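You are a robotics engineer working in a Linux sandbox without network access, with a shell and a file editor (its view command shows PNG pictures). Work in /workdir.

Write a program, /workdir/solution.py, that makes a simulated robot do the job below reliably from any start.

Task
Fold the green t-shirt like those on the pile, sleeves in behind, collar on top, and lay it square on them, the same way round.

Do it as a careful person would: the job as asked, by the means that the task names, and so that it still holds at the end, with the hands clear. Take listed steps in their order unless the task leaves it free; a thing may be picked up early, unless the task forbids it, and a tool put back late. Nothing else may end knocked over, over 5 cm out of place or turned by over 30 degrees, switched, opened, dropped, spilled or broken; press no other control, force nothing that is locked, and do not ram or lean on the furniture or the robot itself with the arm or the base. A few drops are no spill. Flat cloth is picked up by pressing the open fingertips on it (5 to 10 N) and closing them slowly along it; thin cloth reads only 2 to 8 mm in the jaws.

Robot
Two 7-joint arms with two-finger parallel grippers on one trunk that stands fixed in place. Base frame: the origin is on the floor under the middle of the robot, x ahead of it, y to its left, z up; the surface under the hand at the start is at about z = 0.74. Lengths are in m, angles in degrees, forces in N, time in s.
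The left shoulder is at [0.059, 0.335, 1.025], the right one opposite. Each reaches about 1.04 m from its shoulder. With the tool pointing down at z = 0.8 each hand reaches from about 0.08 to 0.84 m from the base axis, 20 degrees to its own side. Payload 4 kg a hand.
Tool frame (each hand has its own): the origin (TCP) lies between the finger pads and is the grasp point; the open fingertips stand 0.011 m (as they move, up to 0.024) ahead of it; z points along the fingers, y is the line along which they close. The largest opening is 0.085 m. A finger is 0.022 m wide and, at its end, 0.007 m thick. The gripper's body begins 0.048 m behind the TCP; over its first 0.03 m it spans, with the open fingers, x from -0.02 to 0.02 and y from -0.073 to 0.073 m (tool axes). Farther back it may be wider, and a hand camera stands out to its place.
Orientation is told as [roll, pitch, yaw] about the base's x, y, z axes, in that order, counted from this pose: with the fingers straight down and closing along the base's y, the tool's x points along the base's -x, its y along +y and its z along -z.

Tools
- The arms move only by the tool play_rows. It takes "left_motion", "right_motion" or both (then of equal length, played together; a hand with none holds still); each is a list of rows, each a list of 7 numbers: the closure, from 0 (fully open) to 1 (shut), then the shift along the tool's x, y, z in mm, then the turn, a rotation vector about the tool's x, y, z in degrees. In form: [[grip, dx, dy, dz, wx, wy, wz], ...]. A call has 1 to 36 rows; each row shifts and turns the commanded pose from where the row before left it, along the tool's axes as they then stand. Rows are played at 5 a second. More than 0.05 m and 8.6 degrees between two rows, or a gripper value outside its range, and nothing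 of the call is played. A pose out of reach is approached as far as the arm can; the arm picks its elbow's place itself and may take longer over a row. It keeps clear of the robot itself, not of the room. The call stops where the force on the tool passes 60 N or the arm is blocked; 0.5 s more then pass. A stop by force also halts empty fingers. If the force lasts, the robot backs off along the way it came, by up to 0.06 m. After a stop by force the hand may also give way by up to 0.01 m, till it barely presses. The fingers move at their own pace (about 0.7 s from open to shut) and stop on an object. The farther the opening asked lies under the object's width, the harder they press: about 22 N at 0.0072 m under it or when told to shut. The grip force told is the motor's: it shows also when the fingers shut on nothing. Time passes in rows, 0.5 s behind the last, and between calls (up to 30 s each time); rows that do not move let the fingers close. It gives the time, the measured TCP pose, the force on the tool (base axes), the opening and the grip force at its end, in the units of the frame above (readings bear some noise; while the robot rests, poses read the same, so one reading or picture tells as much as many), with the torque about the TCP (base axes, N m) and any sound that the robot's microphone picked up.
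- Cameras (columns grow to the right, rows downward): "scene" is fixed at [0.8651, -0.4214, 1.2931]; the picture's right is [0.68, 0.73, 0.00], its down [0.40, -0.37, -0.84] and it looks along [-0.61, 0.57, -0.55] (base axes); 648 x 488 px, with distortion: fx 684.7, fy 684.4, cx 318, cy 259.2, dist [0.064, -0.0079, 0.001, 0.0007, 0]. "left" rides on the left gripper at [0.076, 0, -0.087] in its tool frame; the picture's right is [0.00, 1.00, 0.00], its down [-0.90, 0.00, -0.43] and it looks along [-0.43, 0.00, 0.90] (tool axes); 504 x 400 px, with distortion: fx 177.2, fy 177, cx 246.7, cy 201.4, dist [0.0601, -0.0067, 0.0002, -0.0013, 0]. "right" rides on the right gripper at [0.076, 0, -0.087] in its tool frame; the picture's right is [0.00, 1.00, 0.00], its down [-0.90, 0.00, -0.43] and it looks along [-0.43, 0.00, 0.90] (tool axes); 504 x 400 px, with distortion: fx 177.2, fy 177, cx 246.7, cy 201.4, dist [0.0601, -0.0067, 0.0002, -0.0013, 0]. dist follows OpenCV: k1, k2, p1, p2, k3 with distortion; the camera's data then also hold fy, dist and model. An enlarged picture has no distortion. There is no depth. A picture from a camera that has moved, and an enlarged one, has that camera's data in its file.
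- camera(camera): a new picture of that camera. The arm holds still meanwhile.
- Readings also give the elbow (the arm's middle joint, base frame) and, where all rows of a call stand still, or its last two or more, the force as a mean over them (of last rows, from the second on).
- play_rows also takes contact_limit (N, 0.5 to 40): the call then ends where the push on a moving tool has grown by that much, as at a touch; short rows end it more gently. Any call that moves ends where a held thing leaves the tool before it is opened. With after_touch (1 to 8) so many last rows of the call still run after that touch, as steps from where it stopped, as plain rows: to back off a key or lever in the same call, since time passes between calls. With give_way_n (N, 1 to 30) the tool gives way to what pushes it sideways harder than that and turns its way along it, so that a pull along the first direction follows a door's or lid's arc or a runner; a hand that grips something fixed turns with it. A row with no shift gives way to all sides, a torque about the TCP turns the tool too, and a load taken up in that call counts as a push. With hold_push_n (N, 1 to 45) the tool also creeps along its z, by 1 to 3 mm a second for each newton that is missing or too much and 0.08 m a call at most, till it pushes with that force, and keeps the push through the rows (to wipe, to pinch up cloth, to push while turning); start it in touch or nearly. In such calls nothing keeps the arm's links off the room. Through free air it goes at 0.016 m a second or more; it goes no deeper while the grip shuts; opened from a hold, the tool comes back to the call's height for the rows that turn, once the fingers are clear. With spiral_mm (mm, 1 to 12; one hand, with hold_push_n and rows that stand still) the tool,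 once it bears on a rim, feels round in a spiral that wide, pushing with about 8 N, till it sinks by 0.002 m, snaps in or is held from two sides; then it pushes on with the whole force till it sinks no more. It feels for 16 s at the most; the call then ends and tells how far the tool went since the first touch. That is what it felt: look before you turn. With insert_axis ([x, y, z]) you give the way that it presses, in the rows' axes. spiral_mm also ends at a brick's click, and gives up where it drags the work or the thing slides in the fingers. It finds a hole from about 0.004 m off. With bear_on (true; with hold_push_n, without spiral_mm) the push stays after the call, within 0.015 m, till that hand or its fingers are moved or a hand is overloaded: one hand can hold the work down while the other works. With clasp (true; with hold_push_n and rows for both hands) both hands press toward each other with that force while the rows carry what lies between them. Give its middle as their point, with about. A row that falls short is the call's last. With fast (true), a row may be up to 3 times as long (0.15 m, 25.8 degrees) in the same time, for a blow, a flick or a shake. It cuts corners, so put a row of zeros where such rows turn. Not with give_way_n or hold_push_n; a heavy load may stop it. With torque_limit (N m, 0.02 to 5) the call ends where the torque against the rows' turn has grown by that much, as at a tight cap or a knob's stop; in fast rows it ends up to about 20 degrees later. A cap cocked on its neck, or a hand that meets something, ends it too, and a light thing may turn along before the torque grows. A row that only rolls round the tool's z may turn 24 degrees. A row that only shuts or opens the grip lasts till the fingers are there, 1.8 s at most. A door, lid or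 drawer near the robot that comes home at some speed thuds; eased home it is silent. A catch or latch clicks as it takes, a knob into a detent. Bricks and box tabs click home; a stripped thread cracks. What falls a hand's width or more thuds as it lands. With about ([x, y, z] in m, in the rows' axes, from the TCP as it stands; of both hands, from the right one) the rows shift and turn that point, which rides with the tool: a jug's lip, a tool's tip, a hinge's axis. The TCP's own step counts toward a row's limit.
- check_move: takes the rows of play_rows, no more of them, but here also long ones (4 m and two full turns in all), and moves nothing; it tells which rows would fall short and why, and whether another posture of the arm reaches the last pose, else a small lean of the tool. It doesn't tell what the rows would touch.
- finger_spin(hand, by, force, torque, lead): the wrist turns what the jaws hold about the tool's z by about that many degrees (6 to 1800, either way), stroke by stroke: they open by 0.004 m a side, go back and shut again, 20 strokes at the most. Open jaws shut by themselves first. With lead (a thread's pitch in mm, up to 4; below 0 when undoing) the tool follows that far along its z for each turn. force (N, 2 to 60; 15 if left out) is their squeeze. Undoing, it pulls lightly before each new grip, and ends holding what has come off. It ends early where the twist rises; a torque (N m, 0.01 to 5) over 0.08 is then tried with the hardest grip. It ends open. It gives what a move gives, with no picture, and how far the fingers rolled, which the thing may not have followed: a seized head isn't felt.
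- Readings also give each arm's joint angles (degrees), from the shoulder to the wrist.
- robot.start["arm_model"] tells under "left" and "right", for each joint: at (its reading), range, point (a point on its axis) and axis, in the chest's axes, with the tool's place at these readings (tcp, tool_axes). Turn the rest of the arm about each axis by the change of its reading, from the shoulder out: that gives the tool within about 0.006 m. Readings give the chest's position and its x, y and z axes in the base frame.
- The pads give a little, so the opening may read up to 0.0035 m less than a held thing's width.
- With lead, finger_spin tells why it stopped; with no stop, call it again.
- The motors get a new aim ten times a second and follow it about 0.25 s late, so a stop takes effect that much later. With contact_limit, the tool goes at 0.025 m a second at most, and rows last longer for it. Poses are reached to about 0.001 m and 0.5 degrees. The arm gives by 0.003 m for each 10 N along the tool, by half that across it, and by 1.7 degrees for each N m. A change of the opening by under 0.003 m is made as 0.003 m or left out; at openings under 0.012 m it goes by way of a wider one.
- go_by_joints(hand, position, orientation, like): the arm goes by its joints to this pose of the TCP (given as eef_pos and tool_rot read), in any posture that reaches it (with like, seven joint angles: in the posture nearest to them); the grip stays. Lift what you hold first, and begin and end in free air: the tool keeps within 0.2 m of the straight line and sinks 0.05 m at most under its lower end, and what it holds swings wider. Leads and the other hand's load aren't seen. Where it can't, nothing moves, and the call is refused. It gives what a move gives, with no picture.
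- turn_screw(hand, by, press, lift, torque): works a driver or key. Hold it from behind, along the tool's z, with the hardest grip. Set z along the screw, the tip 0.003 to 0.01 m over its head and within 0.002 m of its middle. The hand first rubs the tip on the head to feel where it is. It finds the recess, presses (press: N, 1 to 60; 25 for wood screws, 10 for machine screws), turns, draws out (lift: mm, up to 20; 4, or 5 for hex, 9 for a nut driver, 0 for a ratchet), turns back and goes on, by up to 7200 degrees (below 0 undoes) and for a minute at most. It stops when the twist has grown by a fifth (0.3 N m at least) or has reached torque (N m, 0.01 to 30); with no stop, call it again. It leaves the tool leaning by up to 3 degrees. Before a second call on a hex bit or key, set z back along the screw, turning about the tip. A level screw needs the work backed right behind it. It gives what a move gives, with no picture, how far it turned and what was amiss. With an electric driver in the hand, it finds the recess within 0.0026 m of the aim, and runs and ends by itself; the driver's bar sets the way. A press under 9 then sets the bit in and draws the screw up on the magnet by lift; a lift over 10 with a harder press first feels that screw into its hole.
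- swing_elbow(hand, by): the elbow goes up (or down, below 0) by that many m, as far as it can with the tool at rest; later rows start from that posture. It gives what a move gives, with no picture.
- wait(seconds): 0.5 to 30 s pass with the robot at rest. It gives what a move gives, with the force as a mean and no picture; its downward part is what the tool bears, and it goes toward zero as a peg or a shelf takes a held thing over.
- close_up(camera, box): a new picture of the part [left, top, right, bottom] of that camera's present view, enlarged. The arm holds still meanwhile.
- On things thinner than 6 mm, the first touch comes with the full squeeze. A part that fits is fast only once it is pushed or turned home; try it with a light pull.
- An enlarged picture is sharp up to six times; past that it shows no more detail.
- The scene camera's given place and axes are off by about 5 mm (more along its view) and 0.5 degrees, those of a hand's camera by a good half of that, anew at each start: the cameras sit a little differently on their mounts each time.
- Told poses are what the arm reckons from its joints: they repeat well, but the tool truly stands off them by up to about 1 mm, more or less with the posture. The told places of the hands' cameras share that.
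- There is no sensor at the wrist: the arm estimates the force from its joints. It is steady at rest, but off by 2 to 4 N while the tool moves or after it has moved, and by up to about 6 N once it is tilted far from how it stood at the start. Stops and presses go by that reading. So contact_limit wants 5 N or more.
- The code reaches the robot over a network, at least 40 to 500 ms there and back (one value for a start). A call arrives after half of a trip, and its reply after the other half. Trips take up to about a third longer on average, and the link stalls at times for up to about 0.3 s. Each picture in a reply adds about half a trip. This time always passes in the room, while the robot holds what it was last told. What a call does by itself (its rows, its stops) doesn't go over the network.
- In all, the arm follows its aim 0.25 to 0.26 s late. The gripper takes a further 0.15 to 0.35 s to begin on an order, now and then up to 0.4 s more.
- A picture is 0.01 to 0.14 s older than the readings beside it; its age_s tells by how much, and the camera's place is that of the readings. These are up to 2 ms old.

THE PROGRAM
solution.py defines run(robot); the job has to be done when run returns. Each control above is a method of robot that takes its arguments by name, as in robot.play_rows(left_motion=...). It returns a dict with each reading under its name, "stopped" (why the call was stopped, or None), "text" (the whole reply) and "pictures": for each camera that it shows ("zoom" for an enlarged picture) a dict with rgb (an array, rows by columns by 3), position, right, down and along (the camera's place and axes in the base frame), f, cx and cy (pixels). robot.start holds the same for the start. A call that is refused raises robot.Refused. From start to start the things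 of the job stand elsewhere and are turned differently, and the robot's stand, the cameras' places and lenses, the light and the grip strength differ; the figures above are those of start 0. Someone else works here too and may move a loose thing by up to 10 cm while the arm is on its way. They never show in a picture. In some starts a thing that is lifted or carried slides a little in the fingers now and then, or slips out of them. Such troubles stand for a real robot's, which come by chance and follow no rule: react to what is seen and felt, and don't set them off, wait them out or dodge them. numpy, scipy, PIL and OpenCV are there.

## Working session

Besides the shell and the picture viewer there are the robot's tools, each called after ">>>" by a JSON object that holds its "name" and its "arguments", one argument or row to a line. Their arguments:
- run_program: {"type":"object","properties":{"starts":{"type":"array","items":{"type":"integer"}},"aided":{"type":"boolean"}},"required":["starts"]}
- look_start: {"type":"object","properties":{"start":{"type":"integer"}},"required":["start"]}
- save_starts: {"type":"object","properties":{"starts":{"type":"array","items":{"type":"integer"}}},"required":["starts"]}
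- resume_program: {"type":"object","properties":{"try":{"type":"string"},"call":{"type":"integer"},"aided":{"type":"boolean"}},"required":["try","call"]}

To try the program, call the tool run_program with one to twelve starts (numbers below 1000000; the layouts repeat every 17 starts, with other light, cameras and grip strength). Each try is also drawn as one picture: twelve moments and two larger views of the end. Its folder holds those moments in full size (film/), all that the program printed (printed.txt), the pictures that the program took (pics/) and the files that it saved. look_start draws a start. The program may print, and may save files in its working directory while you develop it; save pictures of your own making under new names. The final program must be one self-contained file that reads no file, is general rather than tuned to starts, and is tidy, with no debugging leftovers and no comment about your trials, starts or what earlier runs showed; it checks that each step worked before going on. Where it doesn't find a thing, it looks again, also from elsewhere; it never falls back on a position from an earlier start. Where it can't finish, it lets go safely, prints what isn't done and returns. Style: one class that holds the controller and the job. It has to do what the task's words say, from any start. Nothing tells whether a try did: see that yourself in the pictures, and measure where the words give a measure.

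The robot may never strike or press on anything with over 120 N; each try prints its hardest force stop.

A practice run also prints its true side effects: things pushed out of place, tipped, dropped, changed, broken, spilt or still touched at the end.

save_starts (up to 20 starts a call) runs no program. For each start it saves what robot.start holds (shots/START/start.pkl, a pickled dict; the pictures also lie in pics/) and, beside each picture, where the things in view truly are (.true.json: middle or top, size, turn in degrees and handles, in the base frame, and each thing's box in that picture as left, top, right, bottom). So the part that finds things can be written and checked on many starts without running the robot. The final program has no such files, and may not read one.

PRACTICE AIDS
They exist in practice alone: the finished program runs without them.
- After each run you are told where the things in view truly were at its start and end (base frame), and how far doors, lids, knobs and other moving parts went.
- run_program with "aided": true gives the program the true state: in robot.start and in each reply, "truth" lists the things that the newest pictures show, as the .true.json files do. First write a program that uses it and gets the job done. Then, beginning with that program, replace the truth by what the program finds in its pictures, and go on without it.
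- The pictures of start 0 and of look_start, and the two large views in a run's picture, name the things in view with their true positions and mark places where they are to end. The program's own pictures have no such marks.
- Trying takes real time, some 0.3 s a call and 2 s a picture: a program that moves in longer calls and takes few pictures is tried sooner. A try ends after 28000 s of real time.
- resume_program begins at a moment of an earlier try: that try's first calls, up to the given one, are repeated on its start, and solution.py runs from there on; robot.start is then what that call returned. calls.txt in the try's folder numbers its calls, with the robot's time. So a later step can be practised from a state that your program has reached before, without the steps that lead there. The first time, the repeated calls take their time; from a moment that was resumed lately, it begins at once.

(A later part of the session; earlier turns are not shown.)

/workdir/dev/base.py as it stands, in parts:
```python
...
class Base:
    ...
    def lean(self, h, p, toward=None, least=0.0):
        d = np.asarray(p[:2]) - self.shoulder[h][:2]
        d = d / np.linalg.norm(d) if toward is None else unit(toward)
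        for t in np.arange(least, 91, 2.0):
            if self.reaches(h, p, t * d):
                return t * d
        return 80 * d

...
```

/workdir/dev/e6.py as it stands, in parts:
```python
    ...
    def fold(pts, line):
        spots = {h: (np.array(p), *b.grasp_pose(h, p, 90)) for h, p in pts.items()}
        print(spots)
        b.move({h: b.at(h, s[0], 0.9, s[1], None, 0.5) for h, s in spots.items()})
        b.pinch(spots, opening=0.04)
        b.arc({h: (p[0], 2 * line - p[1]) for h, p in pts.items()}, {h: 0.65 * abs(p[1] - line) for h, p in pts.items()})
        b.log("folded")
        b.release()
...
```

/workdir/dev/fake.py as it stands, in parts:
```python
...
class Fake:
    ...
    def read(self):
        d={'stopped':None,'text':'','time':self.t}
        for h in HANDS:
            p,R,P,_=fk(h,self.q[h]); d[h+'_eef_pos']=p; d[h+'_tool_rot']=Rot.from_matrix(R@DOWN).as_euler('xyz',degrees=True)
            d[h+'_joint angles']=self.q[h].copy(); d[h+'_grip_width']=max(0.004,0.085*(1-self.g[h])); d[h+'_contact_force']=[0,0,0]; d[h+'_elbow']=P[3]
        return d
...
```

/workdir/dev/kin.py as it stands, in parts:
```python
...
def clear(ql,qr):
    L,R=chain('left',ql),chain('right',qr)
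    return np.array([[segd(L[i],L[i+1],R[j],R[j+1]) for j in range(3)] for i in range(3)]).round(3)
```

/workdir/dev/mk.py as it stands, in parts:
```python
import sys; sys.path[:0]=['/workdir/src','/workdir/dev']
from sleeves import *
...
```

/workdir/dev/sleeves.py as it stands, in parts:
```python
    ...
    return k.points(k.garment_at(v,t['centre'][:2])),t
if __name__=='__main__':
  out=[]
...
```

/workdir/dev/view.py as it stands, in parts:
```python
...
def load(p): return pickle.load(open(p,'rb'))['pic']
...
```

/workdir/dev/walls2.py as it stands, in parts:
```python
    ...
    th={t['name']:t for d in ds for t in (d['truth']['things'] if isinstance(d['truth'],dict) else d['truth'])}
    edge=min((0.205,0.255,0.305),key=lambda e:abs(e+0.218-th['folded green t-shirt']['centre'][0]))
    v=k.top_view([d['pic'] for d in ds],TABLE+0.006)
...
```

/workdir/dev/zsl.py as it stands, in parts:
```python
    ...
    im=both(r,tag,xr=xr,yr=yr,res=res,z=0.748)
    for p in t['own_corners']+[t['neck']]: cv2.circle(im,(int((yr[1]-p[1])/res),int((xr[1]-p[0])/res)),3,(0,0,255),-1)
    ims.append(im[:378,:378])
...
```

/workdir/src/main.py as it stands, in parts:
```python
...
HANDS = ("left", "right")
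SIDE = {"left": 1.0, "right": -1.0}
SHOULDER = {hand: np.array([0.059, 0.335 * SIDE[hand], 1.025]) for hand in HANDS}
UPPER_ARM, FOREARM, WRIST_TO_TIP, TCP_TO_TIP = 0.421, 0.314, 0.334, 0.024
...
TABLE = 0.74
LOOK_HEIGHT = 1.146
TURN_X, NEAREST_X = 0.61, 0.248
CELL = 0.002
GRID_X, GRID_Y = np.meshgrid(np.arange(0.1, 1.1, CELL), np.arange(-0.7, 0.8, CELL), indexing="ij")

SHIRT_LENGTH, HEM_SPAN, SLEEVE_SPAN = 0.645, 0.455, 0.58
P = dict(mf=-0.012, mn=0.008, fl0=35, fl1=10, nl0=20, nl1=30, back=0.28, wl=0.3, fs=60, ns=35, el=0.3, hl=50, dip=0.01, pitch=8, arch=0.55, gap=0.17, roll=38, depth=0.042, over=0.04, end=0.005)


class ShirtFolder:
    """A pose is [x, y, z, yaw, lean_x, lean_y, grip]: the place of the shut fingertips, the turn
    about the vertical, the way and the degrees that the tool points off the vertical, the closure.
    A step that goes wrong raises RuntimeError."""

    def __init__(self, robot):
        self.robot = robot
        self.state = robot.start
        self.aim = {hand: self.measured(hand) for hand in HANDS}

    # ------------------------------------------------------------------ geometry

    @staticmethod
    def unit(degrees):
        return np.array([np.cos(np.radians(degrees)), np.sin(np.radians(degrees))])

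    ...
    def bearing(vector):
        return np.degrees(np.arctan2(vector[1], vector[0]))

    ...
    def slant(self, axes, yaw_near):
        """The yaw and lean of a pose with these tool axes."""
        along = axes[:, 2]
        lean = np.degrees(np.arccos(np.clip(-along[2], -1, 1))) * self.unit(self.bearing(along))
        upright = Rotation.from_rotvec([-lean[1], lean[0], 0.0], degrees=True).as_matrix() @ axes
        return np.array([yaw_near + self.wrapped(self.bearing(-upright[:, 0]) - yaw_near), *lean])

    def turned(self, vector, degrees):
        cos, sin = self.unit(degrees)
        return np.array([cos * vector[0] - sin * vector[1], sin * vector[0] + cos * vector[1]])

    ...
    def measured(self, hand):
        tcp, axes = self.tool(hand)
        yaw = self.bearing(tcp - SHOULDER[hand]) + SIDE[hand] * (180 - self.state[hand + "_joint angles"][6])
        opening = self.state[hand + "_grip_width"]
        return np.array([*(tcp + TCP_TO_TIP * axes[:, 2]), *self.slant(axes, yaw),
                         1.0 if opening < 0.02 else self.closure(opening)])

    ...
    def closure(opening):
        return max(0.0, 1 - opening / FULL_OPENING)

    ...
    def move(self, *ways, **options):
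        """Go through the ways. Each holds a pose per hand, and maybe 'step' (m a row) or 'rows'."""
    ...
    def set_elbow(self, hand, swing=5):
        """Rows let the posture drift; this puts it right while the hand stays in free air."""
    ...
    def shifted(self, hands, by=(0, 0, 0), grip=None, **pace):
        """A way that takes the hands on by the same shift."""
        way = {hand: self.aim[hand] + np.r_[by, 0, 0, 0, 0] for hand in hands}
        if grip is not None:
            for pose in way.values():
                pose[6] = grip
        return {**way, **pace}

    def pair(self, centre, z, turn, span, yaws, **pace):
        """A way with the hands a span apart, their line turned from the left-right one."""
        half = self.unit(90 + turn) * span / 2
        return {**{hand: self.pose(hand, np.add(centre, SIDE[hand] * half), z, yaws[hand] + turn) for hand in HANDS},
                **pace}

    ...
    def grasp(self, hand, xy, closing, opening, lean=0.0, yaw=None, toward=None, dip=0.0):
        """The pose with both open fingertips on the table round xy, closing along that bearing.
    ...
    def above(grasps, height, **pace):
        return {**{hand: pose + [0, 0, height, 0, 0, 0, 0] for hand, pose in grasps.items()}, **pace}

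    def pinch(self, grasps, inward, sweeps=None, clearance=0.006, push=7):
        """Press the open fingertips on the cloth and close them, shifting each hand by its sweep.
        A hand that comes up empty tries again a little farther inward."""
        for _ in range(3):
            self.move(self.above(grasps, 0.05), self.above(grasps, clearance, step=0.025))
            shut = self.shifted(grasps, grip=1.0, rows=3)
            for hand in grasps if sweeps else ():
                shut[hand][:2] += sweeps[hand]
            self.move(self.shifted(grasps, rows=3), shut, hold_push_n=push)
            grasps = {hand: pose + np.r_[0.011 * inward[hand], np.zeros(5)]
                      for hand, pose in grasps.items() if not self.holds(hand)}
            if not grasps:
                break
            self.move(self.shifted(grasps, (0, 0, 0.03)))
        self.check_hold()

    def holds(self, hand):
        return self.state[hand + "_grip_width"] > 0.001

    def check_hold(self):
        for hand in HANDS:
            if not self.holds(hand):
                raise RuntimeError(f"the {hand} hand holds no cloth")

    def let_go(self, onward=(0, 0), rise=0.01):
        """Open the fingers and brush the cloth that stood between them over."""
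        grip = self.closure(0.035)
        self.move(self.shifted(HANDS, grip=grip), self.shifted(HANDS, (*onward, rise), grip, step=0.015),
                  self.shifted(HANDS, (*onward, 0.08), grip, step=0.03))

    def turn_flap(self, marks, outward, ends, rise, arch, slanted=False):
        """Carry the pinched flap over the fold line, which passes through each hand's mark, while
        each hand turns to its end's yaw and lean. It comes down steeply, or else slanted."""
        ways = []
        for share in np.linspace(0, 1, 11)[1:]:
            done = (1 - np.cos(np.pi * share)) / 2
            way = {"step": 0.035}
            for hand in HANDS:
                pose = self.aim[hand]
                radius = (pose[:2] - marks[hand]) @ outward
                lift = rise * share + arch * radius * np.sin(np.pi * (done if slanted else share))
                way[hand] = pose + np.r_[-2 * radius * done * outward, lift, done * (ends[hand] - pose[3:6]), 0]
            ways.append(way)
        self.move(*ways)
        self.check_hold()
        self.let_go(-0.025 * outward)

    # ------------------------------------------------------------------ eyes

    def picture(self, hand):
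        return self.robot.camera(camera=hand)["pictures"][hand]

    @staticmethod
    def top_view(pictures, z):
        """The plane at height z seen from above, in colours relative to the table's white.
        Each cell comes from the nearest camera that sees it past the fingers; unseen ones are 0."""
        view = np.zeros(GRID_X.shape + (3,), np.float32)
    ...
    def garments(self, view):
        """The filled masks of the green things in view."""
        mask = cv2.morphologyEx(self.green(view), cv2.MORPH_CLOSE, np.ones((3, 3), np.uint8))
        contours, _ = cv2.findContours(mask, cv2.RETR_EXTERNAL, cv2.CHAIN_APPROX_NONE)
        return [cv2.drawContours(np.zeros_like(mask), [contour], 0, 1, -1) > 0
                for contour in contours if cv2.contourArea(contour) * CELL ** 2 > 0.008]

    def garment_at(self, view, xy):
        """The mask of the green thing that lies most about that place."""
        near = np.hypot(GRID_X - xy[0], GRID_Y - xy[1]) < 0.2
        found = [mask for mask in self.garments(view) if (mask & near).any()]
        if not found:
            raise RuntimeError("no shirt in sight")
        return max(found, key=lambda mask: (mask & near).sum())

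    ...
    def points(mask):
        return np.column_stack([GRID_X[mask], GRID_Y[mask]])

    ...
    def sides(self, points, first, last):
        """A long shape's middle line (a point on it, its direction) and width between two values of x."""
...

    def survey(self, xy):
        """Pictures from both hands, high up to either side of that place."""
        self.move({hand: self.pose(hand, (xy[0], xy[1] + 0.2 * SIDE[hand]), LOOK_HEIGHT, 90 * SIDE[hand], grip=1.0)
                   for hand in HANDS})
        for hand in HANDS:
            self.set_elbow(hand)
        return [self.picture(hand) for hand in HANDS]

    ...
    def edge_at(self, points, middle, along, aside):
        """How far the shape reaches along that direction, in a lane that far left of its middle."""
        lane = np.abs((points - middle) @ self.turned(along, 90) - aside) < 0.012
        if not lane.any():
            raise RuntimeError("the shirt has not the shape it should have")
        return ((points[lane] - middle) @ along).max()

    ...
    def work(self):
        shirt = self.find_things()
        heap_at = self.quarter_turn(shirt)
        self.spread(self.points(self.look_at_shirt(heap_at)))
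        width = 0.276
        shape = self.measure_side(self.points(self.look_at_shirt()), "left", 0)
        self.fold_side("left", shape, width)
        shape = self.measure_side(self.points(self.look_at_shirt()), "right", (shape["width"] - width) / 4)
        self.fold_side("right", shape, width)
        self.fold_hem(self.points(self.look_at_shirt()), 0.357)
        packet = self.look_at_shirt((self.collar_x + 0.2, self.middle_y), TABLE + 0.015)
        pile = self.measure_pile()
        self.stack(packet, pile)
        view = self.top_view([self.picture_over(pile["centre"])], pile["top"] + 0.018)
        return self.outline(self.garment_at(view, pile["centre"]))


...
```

View /workdir/pics/o.png

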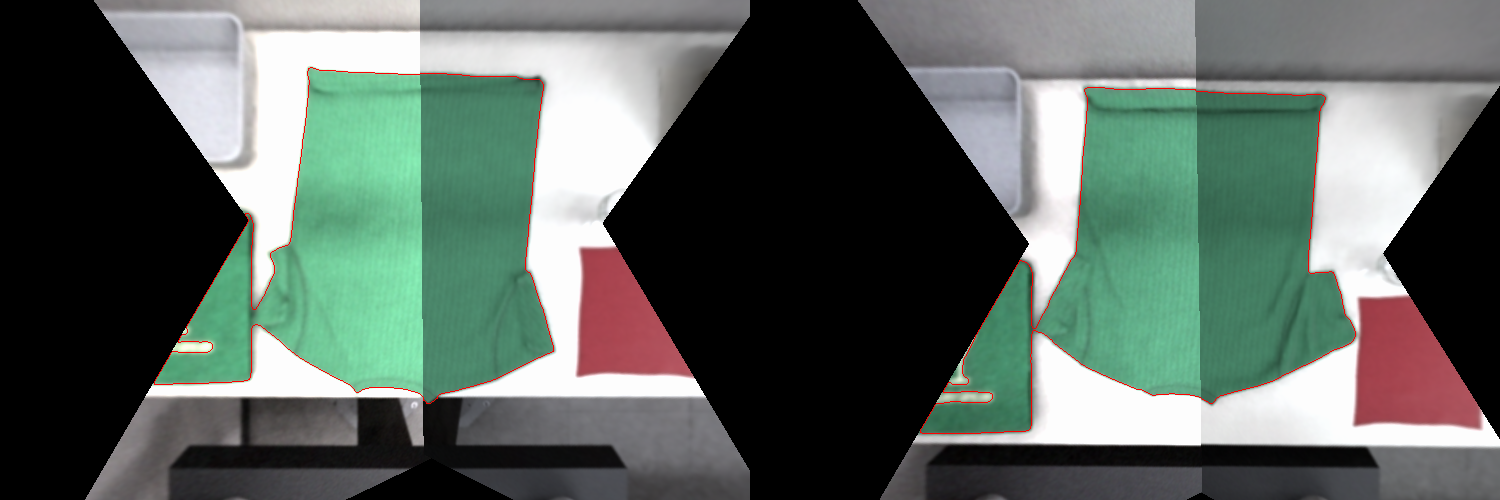

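```bash
cd /workdir && cp src/main.py src/main_023.py && python3 - <<'E'
s=open('src/main.py').read()
head=s[:s.index("    def survey(self, xy):")]
head=head.replace('''SHIRT_LENGTH, HEM_SPAN, SLEEVE_SPAN = 0.645, 0.455, 0.58
P = dict(mf=-0.012, mn=0.008, fl0=35, fl1=10, nl0=20, nl1=30, back=0.28, wl=0.3, fs=60, ns=35, el=0.3, hl=50, dip=0.01, pitch=8, arch=0.55, gap=0.17, roll=38, depth=0.042, over=0.04, end=0.005)
''','''SHIRT_LENGTH, HEM_SPAN, SLEEVE_SPAN = 0.645, 0.455, 0.58
CARRY_SPAN = 0.17
TOLERANCE = 0.025
''')
head=head.replace('''    A step that goes wrong raises RuntimeError."""
''','''    A look that finds nothing raises LookupError, a step that goes wrong RuntimeError."""
''')
head=head.replace('''        self.aim = {hand: self.measured(hand) for hand in HANDS}

''','''        self.aim = {hand: self.measured(hand) for hand in HANDS}
        self.shirt = self.pile = None
        self.wall = self.left_limit = self.right_limit = None
        self.collar_x = self.middle = self.full_width = None

''',1)
a=head.index("    def pinch(self"); b=head.index("    # ------------------------------------------------------------------ eyes")
head=head[:a]+'''    def holds(self, hand):
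        return self.aim[hand][6] == 1 and self.state[hand + "_grip_width"] > 0.001

    def check_hold(self, hands=HANDS):
        for hand in hands:
            if not self.holds(hand):
                raise RuntimeError(f"the {hand} hand holds no cloth")

    def pinch(self, grasps, inward, sweeps=None, clearance=0.006, push=7):
        """Press the open fingertips on the cloth and close them, shifting each hand by its sweep.
        A hand that comes up empty tries again a little farther inward."""
        for _ in range(4):
            self.move(self.above(grasps, 0.05), self.above(grasps, clearance, step=0.025))
            shut = self.shifted(grasps, grip=1.0, rows=3)
            for hand in grasps if sweeps else ():
                shut[hand][:2] += sweeps[hand]
            self.move(self.shifted(grasps, rows=3), shut, hold_push_n=push)
            grasps = {hand: pose + np.r_[0.011 * inward[hand], np.zeros(5)]
                      for hand, pose in grasps.items() if not self.holds(hand)}
            if not grasps:
                return
            self.move(self.shifted(grasps, (0, 0, 0.03)))
        self.check_hold(grasps)

    def let_go(self, hands=HANDS, onward=(0, 0), rise=0.01):
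        """Open the fingers and brush the cloth that stood between them over."""
        grip = self.closure(0.035)
        self.move(self.shifted(hands, grip=grip), self.shifted(hands, (*onward, rise), grip, step=0.015),
                  self.shifted(hands, (*onward, 0.08), grip, step=0.03))

    def turn_flap(self, marks, outward, ends, rise, arch, slanted=False):
        """Carry the pinched flap over the fold line, which passes through each hand's mark, while
        each hand turns to its end's yaw and lean. It comes down steeply, or else slanted.
        If the cloth slips from one hand, the other still finishes."""
        ways = []
        for share in np.linspace(0, 1, 11)[1:]:
            done = (1 - np.cos(np.pi * share)) / 2
            way = {"step": 0.035}
            for hand, mark in marks.items():
                pose = self.aim[hand]
                radius = (pose[:2] - mark) @ outward
                lift = rise * share + arch * radius * np.sin(np.pi * (done if slanted else share))
                way[hand] = pose + np.r_[-2 * radius * done * outward, lift, done * (ends[hand] - pose[3:6]), 0]
            ways.append(way)
        for _ in marks:
            holding = [hand for hand in marks if self.holds(hand)]
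            try:
                self.move(*ways)
                break
            except RuntimeError:
                if all(map(self.holds, holding)):
                    raise
                left = [sum(np.linalg.norm(way[hand][:3] - self.aim[hand][:3]) for hand in marks) for way in ways]
                ways = ways[int(np.argmin(left)):]
        self.let_go(marks, -0.025 * outward)

    def withdraw(self):
        """Set down what the hands hold on the free part of the table, open them and lift them clear."""
        with suppress(RuntimeError, self.robot.Refused):
            centre = np.mean([self.aim[hand][:3] for hand in HANDS], axis=0)
            if any(map(self.holds, HANDS)) and centre[2] > TABLE + 0.04:
                places = {hand: self.aim[hand][:2] - centre[:2] + self.middle for hand in HANDS}
                self.move(*[{hand: self.pose(hand, places[hand], z) for hand in HANDS}
                            for z in (centre[2] + 0.01, TABLE + 0.04)])
        with suppress(RuntimeError, self.robot.Refused):
            self.let_go()

'''+head[b:]
head=head.replace('''raise RuntimeError("no shirt in sight")''','''raise LookupError("no shirt is in sight")''')
tail='''    def edge_at(self, points, middle, along, aside=0.0):
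        """How far the shape reaches along that direction, in a lane that far left of its middle."""
        lane = np.abs((points - middle) @ self.turned(along, 90) - aside) < 0.012
        if not lane.any():
            raise RuntimeError("the shirt has not the shape it should have")
        return ((points[lane] - middle) @ along).max()

    def body(self):
        """The middle line and width of the laid-out shirt between its sleeves and its hem."""
        collar = self.shirt[:, 0].min()
        return self.sides(self.shirt, collar + 0.32, collar + 0.54)

    def sleeve_tip(self, outward, along):
        return self.corner(self.shirt[self.shirt[:, 0] < self.shirt[:, 0].min() + 0.25], outward - 0.45 * along)

    def outline(self, points):
        """A folded shirt's centre, direction, length and width."""
        middle, along, width = self.sides(points, points[:, 0].min() + 0.04, points[:, 0].max() - 0.07)
        reach = (points - middle) @ along
        near, far = np.percentile(reach, 0.5) - CELL, reach.max()
        return {"centre": middle + (near + far) / 2 * along, "along": along, "length": far - near, "width": width}

    def print_centre(self, view, mask):
        """The middle of the light print on a shirt."""
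        inside = cv2.erode(mask.astype(np.uint8), np.ones((15, 15), np.uint8)) > 0
        light = inside & (view[..., 0] > 0.2 + np.median(view[mask, 0]))
        if light.sum() * CELL ** 2 < 0.0005:
            raise LookupError("no printed front shows on top of the pile")
        return self.points(light).mean(axis=0)

    def survey(self, xy):
        """Pictures from both hands, high up to either side of that place."""
        self.move({hand: self.pose(hand, (xy[0], xy[1] + 0.2 * SIDE[hand]), LOOK_HEIGHT, 90 * SIDE[hand], grip=1.0)
                   for hand in HANDS})
        for hand in HANDS:
            self.set_elbow(hand)
        return [self.picture(hand) for hand in HANDS]

    def picture_over(self, xy):
        self.move({"left": self.pose("left", (xy[0] - 0.045, xy[1]), LOOK_HEIGHT, 180, grip=1.0)})
        return self.picture("left")

    @staticmethod
    def seek(look, xy):
        """What that look finds about xy. Where it finds nothing, it is repeated from elsewhere."""
        for shift in ((0, 0), (0.06, -0.04)):
            with suppress(LookupError):
                return look(np.add(xy, shift))
        return look(np.add(xy, (-0.04, -0.08)))

    def shirt_in(self, pictures, xy, z=TABLE + 0.006):
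        view = self.top_view(pictures, z)
        view[GRID_Y > self.left_limit - 0.008] = 0
        return self.points(self.garment_at(view, xy))

    def look_at_shirt(self, xy=None, z=TABLE + 0.006):
        xy = (self.collar_x + 0.3, self.middle[1]) if xy is None else xy
        self.shirt = self.seek(lambda place: self.shirt_in(self.survey(place), xy, z), xy)

    def look_at_table(self, xy):
        """Find the shirt, the table's edges and the free room between the pile and the other things.
        Gives the place of the pile."""
        pictures = self.survey(xy)
        centre = self.points(self.garment_at(self.top_view(pictures, TABLE), xy)).mean(axis=0)
        view = self.top_view(pictures + [self.picture_over(centre + (0, 0.3))], TABLE + 0.006)
        found = sorted(self.garments(view), key=np.count_nonzero)[-2:]
        if len(found) < 2:
            raise LookupError("the shirt and the pile are not both in sight")
        shirt, pile = sorted(found, key=lambda mask: GRID_Y[mask].mean())
        self.shirt = self.points(shirt)
        centre, xs = self.shirt.mean(axis=0), GRID_X[:, 0]

        lane = np.abs(GRID_Y[0] - centre[1]) < 0.15
        bare = (view.min(axis=2) > 0.55) & (view.min(axis=2) > 0.8 * view.max(axis=2))
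        edge = xs[((bare | shirt)[:, lane].mean(axis=1) < 0.5) & (xs < centre[0])].max(initial=xs[0])
        light = np.median(view[:, lane].mean(axis=2), axis=1)
        self.wall = xs[3:-3][np.argmax((light[:-6] - light[6:]) * (xs[3:-3] > self.shirt[:, 0].max()))]
        self.collar_x = max(edge, 0.265)

        covered = cv2.dilate(shirt.astype(np.uint8), np.ones((9, 9), np.uint8)) > 0
        clutter = (~bare & ~covered & view.any(axis=2)).astype(np.uint8)
        clutter = cv2.morphologyEx(clutter, cv2.MORPH_OPEN, np.ones((7, 7), np.uint8)) > 0
        beside = (GRID_X > self.collar_x + 0.06) & (GRID_X < self.collar_x + 0.25) & (GRID_Y < centre[1])
        left = self.left_limit = np.percentile(GRID_Y[pile], 0.5)
        right = self.right_limit = GRID_Y[clutter & beside].max(initial=left - SLEEVE_SPAN - 0.1)
        self.middle = np.array([max(edge + 0.26, 0.53), min((left + right) / 2 - 0.015, left - SLEEVE_SPAN / 2 - 0.045)])
        return self.points(pile).mean(axis=0)

    def look_at_pile(self, xy):
        """The pile's outline, and its height from how its print shifts between two places of the camera."""
        pictures, marks = [], []
        for aside in (-0.12, 0.0):
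            pictures.append(self.picture_over(xy + (0, aside)))
            view = self.top_view(pictures[-1:], TABLE)
            mask = self.garment_at(view, xy + (0, 0.05))
            xy = self.points(mask).mean(axis=0)
            marks.append(self.print_centre(view, mask))
        base = np.subtract(pictures[1]["position"], pictures[0]["position"])[:2]
        shift = (marks[0] - marks[1]) @ base / (base @ base)
        height = (pictures[1]["position"][2] - TABLE) * shift / (1 + shift)
        mask = self.garment_at(self.top_view(pictures[-1:], TABLE + 0.85 * height), xy)
        return {**self.outline(self.points(mask)), "top": TABLE + height}

    # ------------------------------------------------------------------ turning and spreading

    def find_things(self):
        self.pile = self.seek(self.look_at_pile, self.seek(self.look_at_table, (0.52, 0.0)))

    def take_hem(self, yaws):
        """Pinch the two far corners of the shirt, once a look from above them finds them still in place."""
        for _ in range(3):
            corners = {hand: self.corner(self.shirt, (1, SIDE[hand])) for hand in HANDS}
            turn = self.bearing(corners["left"] - corners["right"]) - 90
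            inset = {hand: self.turned((-0.014, -0.02 * SIDE[hand]), turn) for hand in HANDS}
            grasps = {hand: self.grasp(hand, corners[hand] + inset[hand], turn, 0.045, yaw=yaws[hand]) for hand in HANDS}
            self.move({hand: self.pose(hand, grasps[hand], TABLE + 0.2, grasps[hand][3], grip=1.0) for hand in HANDS})
            seen = self.shirt_in([self.picture(hand) for hand in HANDS], self.shirt.mean(axis=0))
            if all(np.linalg.norm(self.corner(seen, (1, SIDE[hand])) - corners[hand]) < 0.03 for hand in HANDS):
                self.move(self.above(grasps, 0.12, rows=3))
                return self.pinch(grasps, {hand: -self.unit(turn + 45 * SIDE[hand]) for hand in HANDS})
            self.find_things()
        raise RuntimeError("the shirt's hem is not where it was seen")

    def quarter_turn(self):
        """Hang the shirt from its hem corners and set it down with the hem toward the left."""
        yaws = {"left": 270, "right": -90}
        self.take_hem(yaws)
        first = (self.aim["left"][1] + self.aim["right"][1]) / 2
        x, y = self.middle[0], max(-0.13, self.right_limit + 0.17)
        top, span = TABLE + SHIRT_LENGTH + 0.01, HEM_SPAN - 0.02
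        self.move(self.shifted(HANDS, (0, 0, 0.05), step=0.02), self.pair((TURN_X, first), 1.08, 0, span - 0.01, yaws),
                  *[self.pair((TURN_X, first + share * (y - first)), top, -90 * share, span, yaws)
                    for share in np.linspace(0, 1, 7)])
        self.check_hold()
        ways = [self.pair((x, y + shift), TABLE + height, -90, span, yaws)
                for shift, height in ((-0.03, 0.55), (0.0, 0.2), (0.18, 0.025), (0.21, 0.012))]
        for way in ways[2:]:
            way["right"][4:6] = 15 * self.unit(55)
        self.move(*ways)
        self.let_go()
        self.look_at_shirt((x, y + 0.1))

    def spread(self):
        """Take the hem corners with the other hands, turn on, and lay the shirt out with its collar near."""
        corners = {hand: self.corner(self.shirt, (-0.7 * SIDE[hand], 1)) for hand in HANDS}
        if abs(np.linalg.norm(corners["left"] - corners["right"]) - HEM_SPAN) > 0.1:
            raise RuntimeError("the hem's corners do not lie free")
        grasps = {"left": self.grasp("left", corners["left"] + (0.015, -0.014), 15, 0.045, yaw=285),
                  "right": self.grasp("right", corners["right"] + (-0.016, -0.014), 145, 0.045)}
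        yaws = {hand: grasps[hand][3] - 90 for hand in HANDS}
        self.move({"left": self.pose("left", grasps["left"][:2] + (0, 0.1), 0.95, 200),
                   "right": self.pose("right", (0.65, grasps["right"][1] - 0.2), 0.95, -120)}, self.above(grasps, 0.1))
        self.pinch(grasps, {"left": self.unit(-45), "right": self.unit(-135)})
        span = np.linalg.norm(self.aim["left"][:2] - self.aim["right"][:2]) + 0.005
        top, y, high = TABLE + SHIRT_LENGTH + 0.015, self.middle[1], np.array([TURN_X, 0.03])
        self.move(self.shifted(HANDS, (0, 0, 0.05), step=0.02), self.pair(high, 1.08, 90, span - 0.01, yaws),
                  *[self.pair(high + share * ((0.5, y) - high), top, 90 - 90 * share, span - 0.01, yaws)
                    for share in np.linspace(0, 1, 7)],
                  self.pair((NEAREST_X + 0.05, y), top, 0, span, yaws, step=0.035),
                  self.pair((NEAREST_X, y), top, 0, span, yaws, rows=4))
        self.check_hold()
        hem = self.collar_x + 0.625
        self.move(*[self.pair((x, y), TABLE + height, 0, span, yaws)
                    for x, height in ((NEAREST_X + 0.03, 0.595), (hem - 0.31, 0.3), (hem - 0.045, 0.04), (hem, 0.015))])
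        self.check_hold()
        self.let_go()
        self.look_at_shirt()
        if abs(self.body()[2] - HEM_SPAN) > 0.07 or abs(np.ptp(self.shirt[:, 0]) - SHIRT_LENGTH) > 0.1:
            raise RuntimeError("the shirt does not lie spread out")

    def smooth_sleeves(self):
        """Where a shoulder falls short because its sleeve lies in pleats, stroke that sleeve outward."""
        for _ in range(3):
            middle, along, _ = self.body()
            starts, ends = {}, {}
            for hand in HANDS:
                outward = self.turned(along, 90 * SIDE[hand])
                neck = middle - self.edge_at(self.shirt, middle, -along, -0.11 * SIDE[hand]) * along
                if ((self.shirt - neck) @ (outward - along)).max() < 0.18:
                    start = self.sleeve_tip(outward, along) - 0.013 * outward + 0.004 * along
                    for places, xy in ((starts, start), (ends, neck + 0.3 * outward + 0.105 * along)):
                        xy[1] = np.clip(xy[1], self.right_limit + 0.02, self.left_limit - 0.03)
                        places[hand] = self.pose(hand, xy, TABLE, 60 * SIDE[hand], grip=1.0)
            if not starts:
                return
            self.move(self.above(starts, 0.15), self.above(starts, 0.04), self.above(starts, 0.012, step=0.02))
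            self.move(self.shifted(starts, rows=4), self.above(ends, 0.012, step=0.008), hold_push_n=6)
            self.move(self.shifted(starts, (0, 0, 0.15)))
            self.look_at_shirt()

    # ------------------------------------------------------------------ folding

    def fold_flap(self, far, hands, middle, along):
        """Fold the side of the hand `far` in: that hand takes the hem corner, the other the sleeve."""
        near, side = HANDS[far == "left"], SIDE[far]
        outward, askew = self.turned(along, 90 * side), 50 * side
        corner = (self.corner(self.shirt, outward + along) - middle) @ outward
        hem = middle + (self.edge_at(self.shirt, middle, along, side * (corner - 0.022)) - 0.022) * along
        hem += (self.edge_at(self.shirt, hem - 0.008 * along, outward) - 0.023) * outward
        tip = self.sleeve_tip(outward, along)
        limit = self.left_limit - 0.055 if far == "left" else self.right_limit + 0.042
        reach = (tip - middle) @ outward
        sleeve = middle + (reach - max(0.026, side * (tip[1] - limit))) * outward
        sleeve -= (self.edge_at(self.shirt, sleeve, -along) - 0.032) * along

        held, openings = {far: hem, near: sleeve}, {far: 0.036, near: 0.042}
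        closing = {far: self.bearing(outward), near: self.bearing(outward) + askew}
        leans = {far: np.interp(side * sleeve[1], (0.12, 0.42), (35, 45)),
                 near: np.interp(side * sleeve[1], (0.12, 0.42), (20, 50))}
        sweeps = {hand: -openings[hand] / 2 * self.unit(closing[hand]) for hand in hands}
        grasps = {hand: self.grasp(hand, held[hand] - sweeps[hand], closing[hand], openings[hand], leans[hand])
                  for hand in hands}
        parked = {far: self.pose(far, (0.7, self.middle[1] + 0.2 * side), 0.95),
                  near: self.pose(near, (0.42, self.middle[1] - 0.15 * side), 0.9)}
        waiting = {**parked, **self.above(grasps, 0.1)}
        if near in hands:
            waiting[near][:2] -= 0.28 * outward
            waiting[near][4:6] *= 0.3
        self.move(waiting)
        self.set_elbow(far, 60)
        self.set_elbow(near, 35)
        self.move(self.above(grasps, 0.06))
        self.pinch(grasps, {hand: -outward for hand in hands}, sweeps, push=9)

        allowance = {far: -0.012, near: np.interp(reach, (0.3, 0.35), (0.008, 0.017))}
        marks = {hand: middle + (self.pile["width"] / 2 + allowance[hand]) * outward for hand in hands}
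        ends = {far: self.aim[far][3:6], near: np.r_[self.aim[near][3] - 2 * askew, 0.3 * self.aim[near][4:6]]}
        self.turn_flap(marks, outward, ends, 0.012, 0.65)
        self.move({hand: self.pose(hand, parked[hand], parked[hand][2]) for hand in HANDS})

    def fold_side(self, far, middle, along):
        """Fold one side in to the pile's width, and again whatever part of it still lies out."""
        for attempt in range(4):
            out = (self.shirt - middle) @ self.turned(along, 90 * SIDE[far]) - self.pile["width"] / 2
            by_hem = self.shirt[:, 0] > self.shirt[:, 0].min() + SHIRT_LENGTH / 2
            hands = [hand for hand in HANDS if out[by_hem == (hand == far)].max() > 0.06]
            if not hands:
                return
            if attempt < 3:
                self.fold_flap(far, hands, middle, along)
                self.look_at_shirt()
        raise RuntimeError(f"the {far} side does not stay folded in")

    def fold_sides(self):
        middle, along, width = self.body()
        self.fold_side("left", middle, along)
        middle, along, _ = self.body()
        self.fold_side("right", middle + (width - self.pile["width"]) / 4 * self.turned(along, 90), along)

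    def fold_hem(self):
        """Fold the hem of the narrow strip up toward the collar, to the pile's length."""
        strip = self.shirt
        middle, along, _ = self.sides(strip, strip[:, 0].min() + 0.08, strip[:, 0].max() - 0.06)
        inside = min(self.edge_at(strip, middle, along, aside) for aside in np.linspace(-0.08, 0.08, 9)) - 0.026
        inside = min(inside, self.wall - 0.051 - middle[0])
        grasps, sweeps = {}, {}
        for hand in HANDS:
            held = middle + inside * along + 0.07 * SIDE[hand] * self.turned(along, 90)
            depth = min(self.edge_at(strip, middle, along, 0.09 * SIDE[hand]) - inside, self.wall - 0.028 - held[0])
            for askew in range(15, 60, 5):
                closing = self.bearing(along) + askew * SIDE[hand]
                opening = min((depth + 0.012) / self.unit(askew)[0], 0.075)
                sweeps[hand] = -opening / 2 * self.unit(closing)
                grasps[hand] = self.grasp(hand, held - sweeps[hand], closing, opening,
                                          toward=closing - 90 * SIDE[hand], dip=0.01)
                if np.linalg.norm(grasps[hand][4:6]) < 50:
                    break
        self.move(self.above(grasps, 0.12))
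        self.pinch(grasps, {hand: -along for hand in HANDS}, sweeps, 0.012, push=9)
        mark = middle + (((strip - middle) @ along).min() + self.pile["length"] + 0.003) * along
        ends = {hand: np.array([80 * SIDE[hand], -8, -38 * SIDE[hand]]) for hand in HANDS}
        self.turn_flap({hand: mark for hand in HANDS}, along, ends, 0.018, 0.55, slanted=True)
        self.look_at_shirt((self.collar_x + 0.2, self.middle[1]), TABLE + 0.015)
        if abs(self.outline(self.shirt)["length"] - self.pile["length"]) > 0.07:
            raise RuntimeError("the hem does not stay folded up")

    # ------------------------------------------------------------------ stacking

    def carrying(self, centre, z, turn, dip=0, **pace):
        """A way with both hands on the fold. They keep their roll against it, so that it stays
        straight, and pitch about it as far as the right arm needs to get there."""
        way = self.pair(centre, z, turn, CARRY_SPAN, {"left": 90, "right": -90}, **pace)
        for pitch in range(0, 90, 2):
            axes = {hand: Rotation.from_euler("ZY", (turn, dip - share * pitch), degrees=True).as_matrix()
                    @ self.axes([0, 0, 0, way[hand][3] - turn, 0, roll])
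                    for hand, share, roll in (("left", 0.35, 0), ("right", 1, 38))}
            if np.linalg.norm(way["right"][:3] - WRIST_TO_TIP * axes["right"][:, 2] - SHOULDER["right"]) < 0.716:
                break
        for hand in HANDS:
            way[hand][3:6] = self.slant(axes[hand], way[hand][3])
        return way

    def lift_by_fold(self):
        """Pinch the hem fold from both faces and raise it till the shirt hangs free. Gives its hanging length."""
        packet = self.outline(self.shirt)
        centre, along, turn = packet["centre"], packet["along"], self.bearing(packet["along"])
        reach = min(self.edge_at(self.shirt, centre, along, side * CARRY_SPAN / 2) for side in (1, -1))
        opening, held = 0.051, centre + (reach - 0.033) * along
        way = self.carrying(held + opening / 2 * along, TABLE + 0.005, turn, 8)
        grasps = {hand: np.r_[way[hand][:6], self.closure(opening)] for hand in HANDS}
        self.move({hand: grasps[hand] + [0, 0.08 * SIDE[hand], 0.15, 0, 0, 0, 0] for hand in HANDS})
        self.pinch(grasps, {hand: -along for hand in HANDS}, {hand: -opening / 2 * along for hand in HANDS}, 0.012)
        hang = packet["length"] / 2 + reach - 0.008
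        heights = ((0.085, TABLE + 0.2), (0.19, TABLE + hang), (0.19, self.pile["top"] + hang + 0.035))
        self.move(self.carrying(held, TABLE + 0.05, turn, step=0.015),
                  *[self.carrying(held - back * along, z, turn) for back, z in heights])
        self.check_hold()
        return hang

    def stack(self):
        """Lay the folded shirt on the pile, collar first, so that it turns face up."""
        self.pile = self.seek(self.look_at_pile, self.pile["centre"])
        hang = self.lift_by_fold()
        centre, along, top = self.pile["centre"], self.pile["along"], self.pile["top"]
        turn, high = self.bearing(along), top + hang + 0.035
        end = centre - (hang / 2 - 0.013) * along - 0.003 * self.turned(along, 90)
        beyond = end + (hang + 0.04) * along
        self.move(self.carrying(beyond - (0.15, 0.22), high, turn, step=0.03),
                  self.carrying(beyond - 0.02 * along, high, turn, step=0.025),
                  self.carrying(beyond, high, turn, rows=3))
        self.check_hold()
        self.move(*[self.carrying(end + (share * hang + 0.015) * along, top + share * hang + 0.018, turn, step=0.025)
                    for share in np.linspace(0.95, 0.1, 6)], self.carrying(end, top + 0.023, turn, step=0.015))
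        self.let_go(HANDS, -0.035 * along, 0.004)
        self.move({"left": self.pose("left", centre, 1.0), "right": self.pose("right", (0.45, -0.1), 1.0)})

    def check_stack(self):
        """The pile has to be higher now, and its edges where they were."""
        before, after = self.pile, self.seek(self.look_at_pile, self.pile["centre"])
        if after["top"] < before["top"] + 0.005:
            raise RuntimeError("the shirt is not on the pile")
        shift = self.turned(after["centre"] - before["centre"], -self.bearing(before["along"]))
        growth = np.array([after[size] - before[size] for size in ("length", "width")])
        if (np.abs(shift) + growth / 2).max() > TOLERANCE:
            raise RuntimeError("the shirt stands out over the pile's edges")

    def work(self):
        steps = [("finding the shirt and the pile", self.find_things), ("turning the shirt", self.quarter_turn),
                 ("spreading it face down", self.spread), ("smoothing its sleeves", self.smooth_sleeves),
                 ("folding its sides in", self.fold_sides), ("folding its hem up", self.fold_hem),
                 ("laying it on the pile", self.stack), ("having it square on the pile", self.check_stack)]
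        for number, (_, step) in enumerate(steps):
            try:
                step()
            except (LookupError, RuntimeError, ValueError, self.robot.Refused) as fault:
                self.withdraw()
                print(f"Stopped: {fault}. Not done: {', '.join(name for name, _ in steps[number:])}.")
                return
        print("The shirt lies folded on the pile.")


def run(robot):
    ShirtFolder(robot).work()
'''
open('src/main.py','w').write(head+tail)
E
sed -i 's/self.collar_x = self.middle = self.full_width = None/self.collar_x = self.middle = None/' src/main.py; python3 -m pyflakes src/main.py 2>&1 | head; awk 'length>120{print FILENAME": "FNR": "length}' src/main.py; wc -l src/main.py
```

```text
python3.13: No module named pyflakes
src/main.py: 447: 121
src/main.py: 476: 121
714 src/main.py
```

```bash
cd /workdir && python3 - <<'E'
s=open('src/main.py').read()
def rep(a,b):
    global s
    assert s.count(a)==1,(a,s.count(a)); s=s.replace(a,b)
rep('self.aim[hand][6] == 1 and','self.aim[hand][6] > 0.99 and')
rep('''        """Find the shirt, the table's edges and the free room between the pile and the other things.
        Gives the place of the pile."""''','''        """Find the shirt, the pile, the table's edges and the free room between the pile and other things."""''')
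rep('''        self.shirt = self.points(shirt)
        centre, xs''','''        self.shirt, self.pile = self.points(shirt), {"centre": self.points(pile).mean(axis=0)}
        centre, xs''')
rep('''        self.middle = np.array([max(edge + 0.26, 0.53), min((left + right) / 2 - 0.015, left - SLEEVE_SPAN / 2 - 0.045)])
        return self.points(pile).mean(axis=0)
''','''        self.middle = np.array([max(edge + 0.26, 0.53),
                                min((left + right) / 2 - 0.015, left - SLEEVE_SPAN / 2 - 0.045)])
''')
rep('''        return {**self.outline(self.points(mask)), "top": TABLE + height}
''','''        self.pile = {**self.outline(self.points(mask)), "top": TABLE + height}

    def find_things(self):
        self.seek(self.look_at_table, (0.52, 0.0))

    def measure_pile(self):
        self.seek(self.look_at_pile, self.pile["centre"])
''')
rep('''"""The pile's outline, and its height from''','''"""Measure the pile's outline, and its height from''')
rep('''    def find_things(self):
        self.pile = self.seek(self.look_at_pile, self.seek(self.look_at_table, (0.52, 0.0)))

''','')
a=s.index("    def take_hem("); b=s.index("    def quarter_turn(")
s=s[:a]+'''    def hem_corners(self, shirt):
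        return np.array([self.corner(shirt, (1, SIDE[hand])) for hand in HANDS])

    def reach_for_hem(self, yaws):
        """Bring the hands over the shirt's far corners. Gives the grasps once a look finds them still there."""
        for _ in range(3):
            corners = self.hem_corners(self.shirt)
            turn = self.bearing(corners[0] - corners[1]) - 90
            grasps = {hand: self.grasp(hand, corner - self.turned((0.014, 0.02 * SIDE[hand]), turn), turn, 0.045,
                                       yaw=yaws[hand]) for hand, corner in zip(HANDS, corners)}
            self.move({hand: self.pose(hand, pose, TABLE + 0.2, pose[3], grip=1.0) for hand, pose in grasps.items()})
            with suppress(LookupError):
                seen = self.shirt_in([self.picture(hand) for hand in HANDS], self.shirt.mean(axis=0))
                if np.abs(self.hem_corners(seen) - corners).max() < 0.03:
                    return grasps
            self.find_things()
        raise RuntimeError("the shirt's hem is not where it was seen")

'''+s[b:]
rep('''        self.take_hem(yaws)
''','''        grasps = self.reach_for_hem(yaws)
        self.move(self.above(grasps, 0.12, rows=3))
        self.pinch(grasps, {hand: -self.unit(45 * SIDE[hand]) for hand in HANDS})
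''')
rep('''        self.pile = self.seek(self.look_at_pile, self.pile["centre"])
        hang''','''        self.measure_pile()
        hang''')
rep('''        before, after = self.pile, self.seek(self.look_at_pile, self.pile["centre"])
''','''        before = self.pile
        self.measure_pile()
        after = self.pile
''')
rep('''                 ("spreading it face down", self.spread), ("smoothing its sleeves", self.smooth_sleeves),
                 ("folding its sides in", self.fold_sides), ("folding its hem up", self.fold_hem),
                 ("laying it on the pile", self.stack), ("having it square on the pile", self.check_stack)]''',
'''                 ("measuring the pile", self.measure_pile), ("spreading the shirt face down", self.spread),
                 ("smoothing its sleeves", self.smooth_sleeves), ("folding its sides in", self.fold_sides),
                 ("folding its hem up", self.fold_hem), ("laying it on the pile", self.stack),
                 ("having it square on the pile", self.check_stack)]''')
rep('''        parked = {far: self.pose(far, (0.7, self.middle[1] + 0.2 * side), 0.95),
                  near: self.pose(near, (0.42, self.middle[1] - 0.15 * side), 0.9)}
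        waiting = {**parked, **self.above(grasps, 0.1)}
''','''        waiting = {**self.aside(far), **self.above(grasps, 0.1)}
''')
rep('''        self.move({hand: self.pose(hand, parked[hand], parked[hand][2]) for hand in HANDS})
''','''        self.move(self.aside(far))
''')
rep('''    def fold_flap(self''','''    def aside(self, far):
        """A way that parts the hands above the shirt, with the hand `far` over its hem end."""
        places = {hand: (0.7, 0.2, 0.95) if hand == far else (0.42, 0.15, 0.9) for hand in HANDS}
        return {hand: self.pose(hand, (x, self.middle[1] + y * SIDE[hand]), z) for hand, (x, y, z) in places.items()}

    def fold_flap(self''')
rep('''self.above(starts, 0.012, step=0.02))''','''self.above(starts, 0.009, step=0.02))''')
rep('''self.above(ends, 0.012, step=0.008)''','''self.above(ends, 0.009, step=0.008)''')
open('src/main.py','w').write(s)
E
cat > dev/log.py <<'E'


import pickle, time, traceback, os
T0 = time.time()
LOG = open("log.txt", "w", buffering=1)
def say(*a):
    print(*a, file=LOG)
def short(v):
    if isinstance(v, dict): return {k: short(x) for k, x in v.items()}
    if isinstance(v, (np.ndarray, list, tuple)) and np.size(v) < 12: return np.round(np.asarray(v, float), 3).tolist()
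    if isinstance(v, (float, np.floating)): return round(float(v), 3)
    return v if not isinstance(v, np.ndarray) else v.shape

class Logged(ShirtFolder):
    tag = "v0"
    def move(self, *ways, **options):
        import sys
        who = sys._getframe(1).f_code.co_name
        try:
            return super().move(*ways, **options)
        finally:
            s = self.state
            say("%s t=%.1f real=%.0f" % (who, s["time"], time.time() - T0), (s["stopped"] or "")[:150], [l[:200] for l in s["text"].split("\n") if "reach" in l or "sound" in l or "clear" in l] or "")
            for h in HANDS:
                m = self.measured(h)
                say("    ", h[0].upper(), np.round(m[:3], 3), np.round(m[3:6]).astype(int), "F", s[h + "_contact_force"], "w%.4f" % s[h + "_grip_width"], np.round(s[h + "_joint angles"]).astype(int))
            if who in ("stack", "lift_by_fold") and s["left_grip_width"] < 0.02:
                self.robot.camera(camera="scene")
            if who == "let_go" and self.tag in ("v5", "v6", "v7"):
                for h in HANDS: pickle.dump({"pic": self.robot.camera(camera=h)["pictures"][h]}, open("rel%s_%s.pkl" % (self.tag[1:], h), "wb"))
    def picture(self, hand):
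        r = self.robot.camera(camera=hand)
        name = "%s_%s.pkl" % (self.tag, hand)
        if os.path.exists(name):
            os.rename(name, next(n for n in ("%s%s_%s.pkl" % (self.tag, c, hand) for c in "abcdefghijklmnop") if not os.path.exists(n)))
        pickle.dump({"pic": r["pictures"][hand], "truth": r.get("truth")}, open(name, "wb"))
        tr = r.get("truth") or []
        t = {t["name"]: t for t in (tr["things"] if isinstance(tr, dict) else tr)}.get("green t-shirt")
        if t and hand == "left": say("  view", self.tag, "own", t["own_corners"], "neck", t["neck"], "mid", t["centre"], "top", t["top_z"])
        return r["pictures"][hand]
    def withdraw(self):
        say(traceback.format_exc()); self.robot.camera(camera="scene")
        super().withdraw()
    def fold_side(self, far, *a):
        self.tag = "v5" if far == "left" else "v6"
        return super().fold_side(far, *a)
    def measure_pile(self):
        if self.tag == "v3": self.tag = "p0"
        super().measure_pile(); say("  == measure_pile", short(self.pile))
    def look_at_table(self, xy):
        super().look_at_table(xy); say("  == table", short([self.wall, self.left_limit, self.right_limit, self.collar_x, *self.middle]))
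def wrap(name, tag=None, show=False):
    base = getattr(Logged, name)
    def f(self, *a, **k):
        if tag: self.tag = tag
        r = base(self, *a, **k)
        if show: say("  ==", name, short(r) if not isinstance(r, tuple) else [short(x) for x in r])
        return r
    setattr(Logged, name, f)
for name, tag in (("find_things", "v1"), ("quarter_turn", "v3"), ("spread", "v4"), ("fold_hem", "v7"), ("stack", "v9"), ("check_stack", "v10")): wrap(name, tag)
for name in ("outline", "hem_corners", "body"): wrap(name, show=True)
def run(robot):
    Logged(robot).work()
E
cat > dev/kdry.py <<'E'
import sys; sys.path[:0]=['/workdir/src','/workdir/dev']
import json, glob
import main; from main import *
from fake import Fake
class K(ShirtFolder):
    next=None
    def picture(self,hand): return None
    def shirt_in(self,*a): return self.next
    def look_at_pile(self,xy): self.picture_over(xy-(0,.12)); self.picture_over(xy)
    def move(self,*w,**o):
        try: super().move(*w)
        except RuntimeError as e: self.robot.stat[self.robot.stage]['err']=9
        if VERBOSE: print(self.robot.stage,*[(np.round(self.measured(h)[:3],3).tolist(),np.round(self.state[h+'_joint angles']).astype(int).tolist()) for h in HANDS])
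def rect(x0,x1,y0,y1): return ShirtFolder.points((GRID_X>x0)&(GRID_X<x1)&(GRID_Y>y0)&(GRID_Y<y1))
def one(s):
    th={}
    for f in glob.glob(f'/workdir/shots/{s}/pics/*.true.json'):
        for t in json.load(open(f))['things']: th[t['name']]=t
    gx,gy=th['small martini glass']['centre'][:2]; edge=gx-0.362; yp=gy+0.821
    B,A=[np.array(c[:2]) for c in th['green t-shirt']['own_corners'][:2]]
    r=Fake(s); k=K(r)
    k.survey((0.52,0)); k.picture_over(np.array(th['green t-shirt']['centre'][:2])+(0,0.3))
    k.right_limit,k.left_limit=yp-0.785,yp-0.135; k.collar_x=c=max(edge,0.265); m=yp-0.475; k.middle=np.array([max(edge+0.26,0.53),m]); k.wall=edge+.731
    k.pile={"centre":np.array([edge+0.218,yp]),"along":np.array([1.,0]),"length":.353,"width":.275,"top":.779}
    r.stage='quarter'; k.shirt=k.next=np.array([A+(0.01,0),B+(0.02,0)]); k.quarter_turn(); k.measure_pile(); x,y=k.middle[0],max(-.13,k.right_limit+.17)+.1
    body=rect(c+.02,c+.635,m-.237,m+.237); sh=np.vstack([body,rect(c+.12,c+.22,m-.3,m+.3)])
    r.stage='spread'; k.shirt=rect(x-.23,x+.23,y-.1,y+.125); k.next=sh; k.spread()
    r.stage='smooth'; k.shirt=np.vstack([rect(c+.12,c+.635,m-.237,m+.237),rect(c+.02,c+.2,m-.15,m+.15),rect(c+.17,c+.22,m-.28,m+.28)]); k.smooth_sleeves()
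    for h in HANDS:
        r.stage='side '+h; k.fold_flap(h,SUB(h),np.array([c+.45,m]),np.array([1.,0])); k.look_at_shirt()
    r.stage='hem'; k.shirt=rect(c+.015,c+.64,m-.14,m+.14); k.next=rect(c+.02,c+.37,m-.137,m+.137); k.fold_hem()
    r.stage='stack'; k.stack(); k.measure_pile()
    for st in r.stat.values(): st['wall']=yp+0.175-st.pop('ymax'); st['board']=st.pop('ymin')-(yp-0.9)
    if TRACE:
        for t in [t for t in r.trace if t[0]==TRACE][::4]: print(*t[1:])
    return r.stat,r.t
SUB=lambda h:HANDS
if 'far' in sys.argv: sys.argv.remove('far'); SUB=lambda h:[h]
if 'near' in sys.argv: sys.argv.remove('near'); SUB=lambda h:[HANDS[h=='left']]
TRACE=None
if sys.argv[-1][0]=='@': TRACE=sys.argv.pop()[1:].replace('_',' ')
VERBOSE=False
if __name__=='__main__':
    starts=[int(a) for a in sys.argv[1:]] or [7,12,2,16,0,9,6]
    from multiprocessing import Pool
    res=Pool(2).map(one,starts)
    for stage in ([TRACE] if TRACE else res[0][0]):
        out=[]
        for key,f in (('err',max),('clear',min),('cam',min),('q4',max),('q6lo',min),('q6hi',max),('q7',max),('q3',max),('wall',min),('low',min)):
            v,s=f((r[0][stage][key],s) for r,s in zip(res,starts)); out.append('%s %s(%d)'%(key,('%.0f' if key[0]=='q' else '%.3f')%v,s))
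        print('%-10s'%stage,*out)
    print('time',[round(r[1]) for r in res])
E
python3 dev/kdry.py 7 12 2 16; python3 dev/kdry.py far 7 12 2 16 | grep side;  python3 dev/kdry.py near 7 12 2 16 | grep side
```

```text
start      err 0.000(16) clear 0.330(16) cam 0.243(7) q4 89(2) q6lo 74(2) q6hi 102(7) q7 156(12) q3 74(7) wall 0.166(7) low 0.371(2)
quarter    err 0.000(2) clear 0.199(12) cam 0.200(7) q4 121(2) q6lo 11(2) q6hi 104(7) q7 113(7) q3 57(7) wall 0.166(7) low 0.092(7)
spread     err 0.000(7) clear 0.185(7) cam 0.254(16) q4 128(16) q6lo 19(16) q6hi 113(7) q7 151(16) q3 39(12) wall 0.084(7) low 0.117(16)
smooth     err 0.000(16) clear 0.408(16) cam 0.253(16) q4 128(16) q6lo 20(16) q6hi 100(7) q7 134(2) q3 20(16) wall 0.166(2) low 0.120(7)
side left  err 0.000(16) clear 0.196(7) cam 0.226(16) q4 120(2) q6lo 15(16) q6hi 117(16) q7 129(16) q3 98(16) wall 0.166(2) low 0.128(16)
side right err 0.000(2) clear 0.179(2) cam 0.229(2) q4 113(16) q6lo 9(2) q6hi 117(2) q7 134(2) q3 97(2) wall 0.166(2) low 0.129(7)
hem        err 0.000(16) clear 0.291(12) cam 0.144(12) q4 125(16) q6lo 11(2) q6hi 100(7) q7 128(2) q3 48(12) wall 0.157(7) low 0.144(7)
stack      err 0.000(7) clear 0.175(16) cam 0.105(16) q4 138(2) q6lo -9(2) q6hi 100(7) q7 139(16) q3 65(12) wall 0.063(2) low 0.127(16)
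time [199, 210, 200, 204]
side left  err 0.000(16) clear 0.290(16) cam 0.226(16) q4 112(7) q6lo 15(16) q6hi 117(16) q7 90(7) q3 97(16) wall 0.166(2) low 0.128(16)
side right err 0.000(16) clear 0.279(2) cam 0.229(2) q4 109(12) q6lo 9(2) q6hi 117(2) q7 90(7) q3 97(2) wall 0.166(2) low 0.143(16)
side left  err 0.000(16) clear 0.195(16) cam 0.186(7) q4 120(2) q6lo 17(12) q6hi 109(16) q7 129(16) q3 76(16) wall 0.166(2) low 0.130(12)
side right err 0.000(2) clear 0.164(2) cam 0.195(12) q4 113(16) q6lo 16(7) q6hi 110(2) q7 134(2) q3 77(16) wall 0.166(2) low 0.129(7)
```

```bash
cd /workdir && cat src/main.py dev/log.py > solution.py && python3 -c "import ast;ast.parse(open('solution.py').read())"
```

```text
(no output)
```

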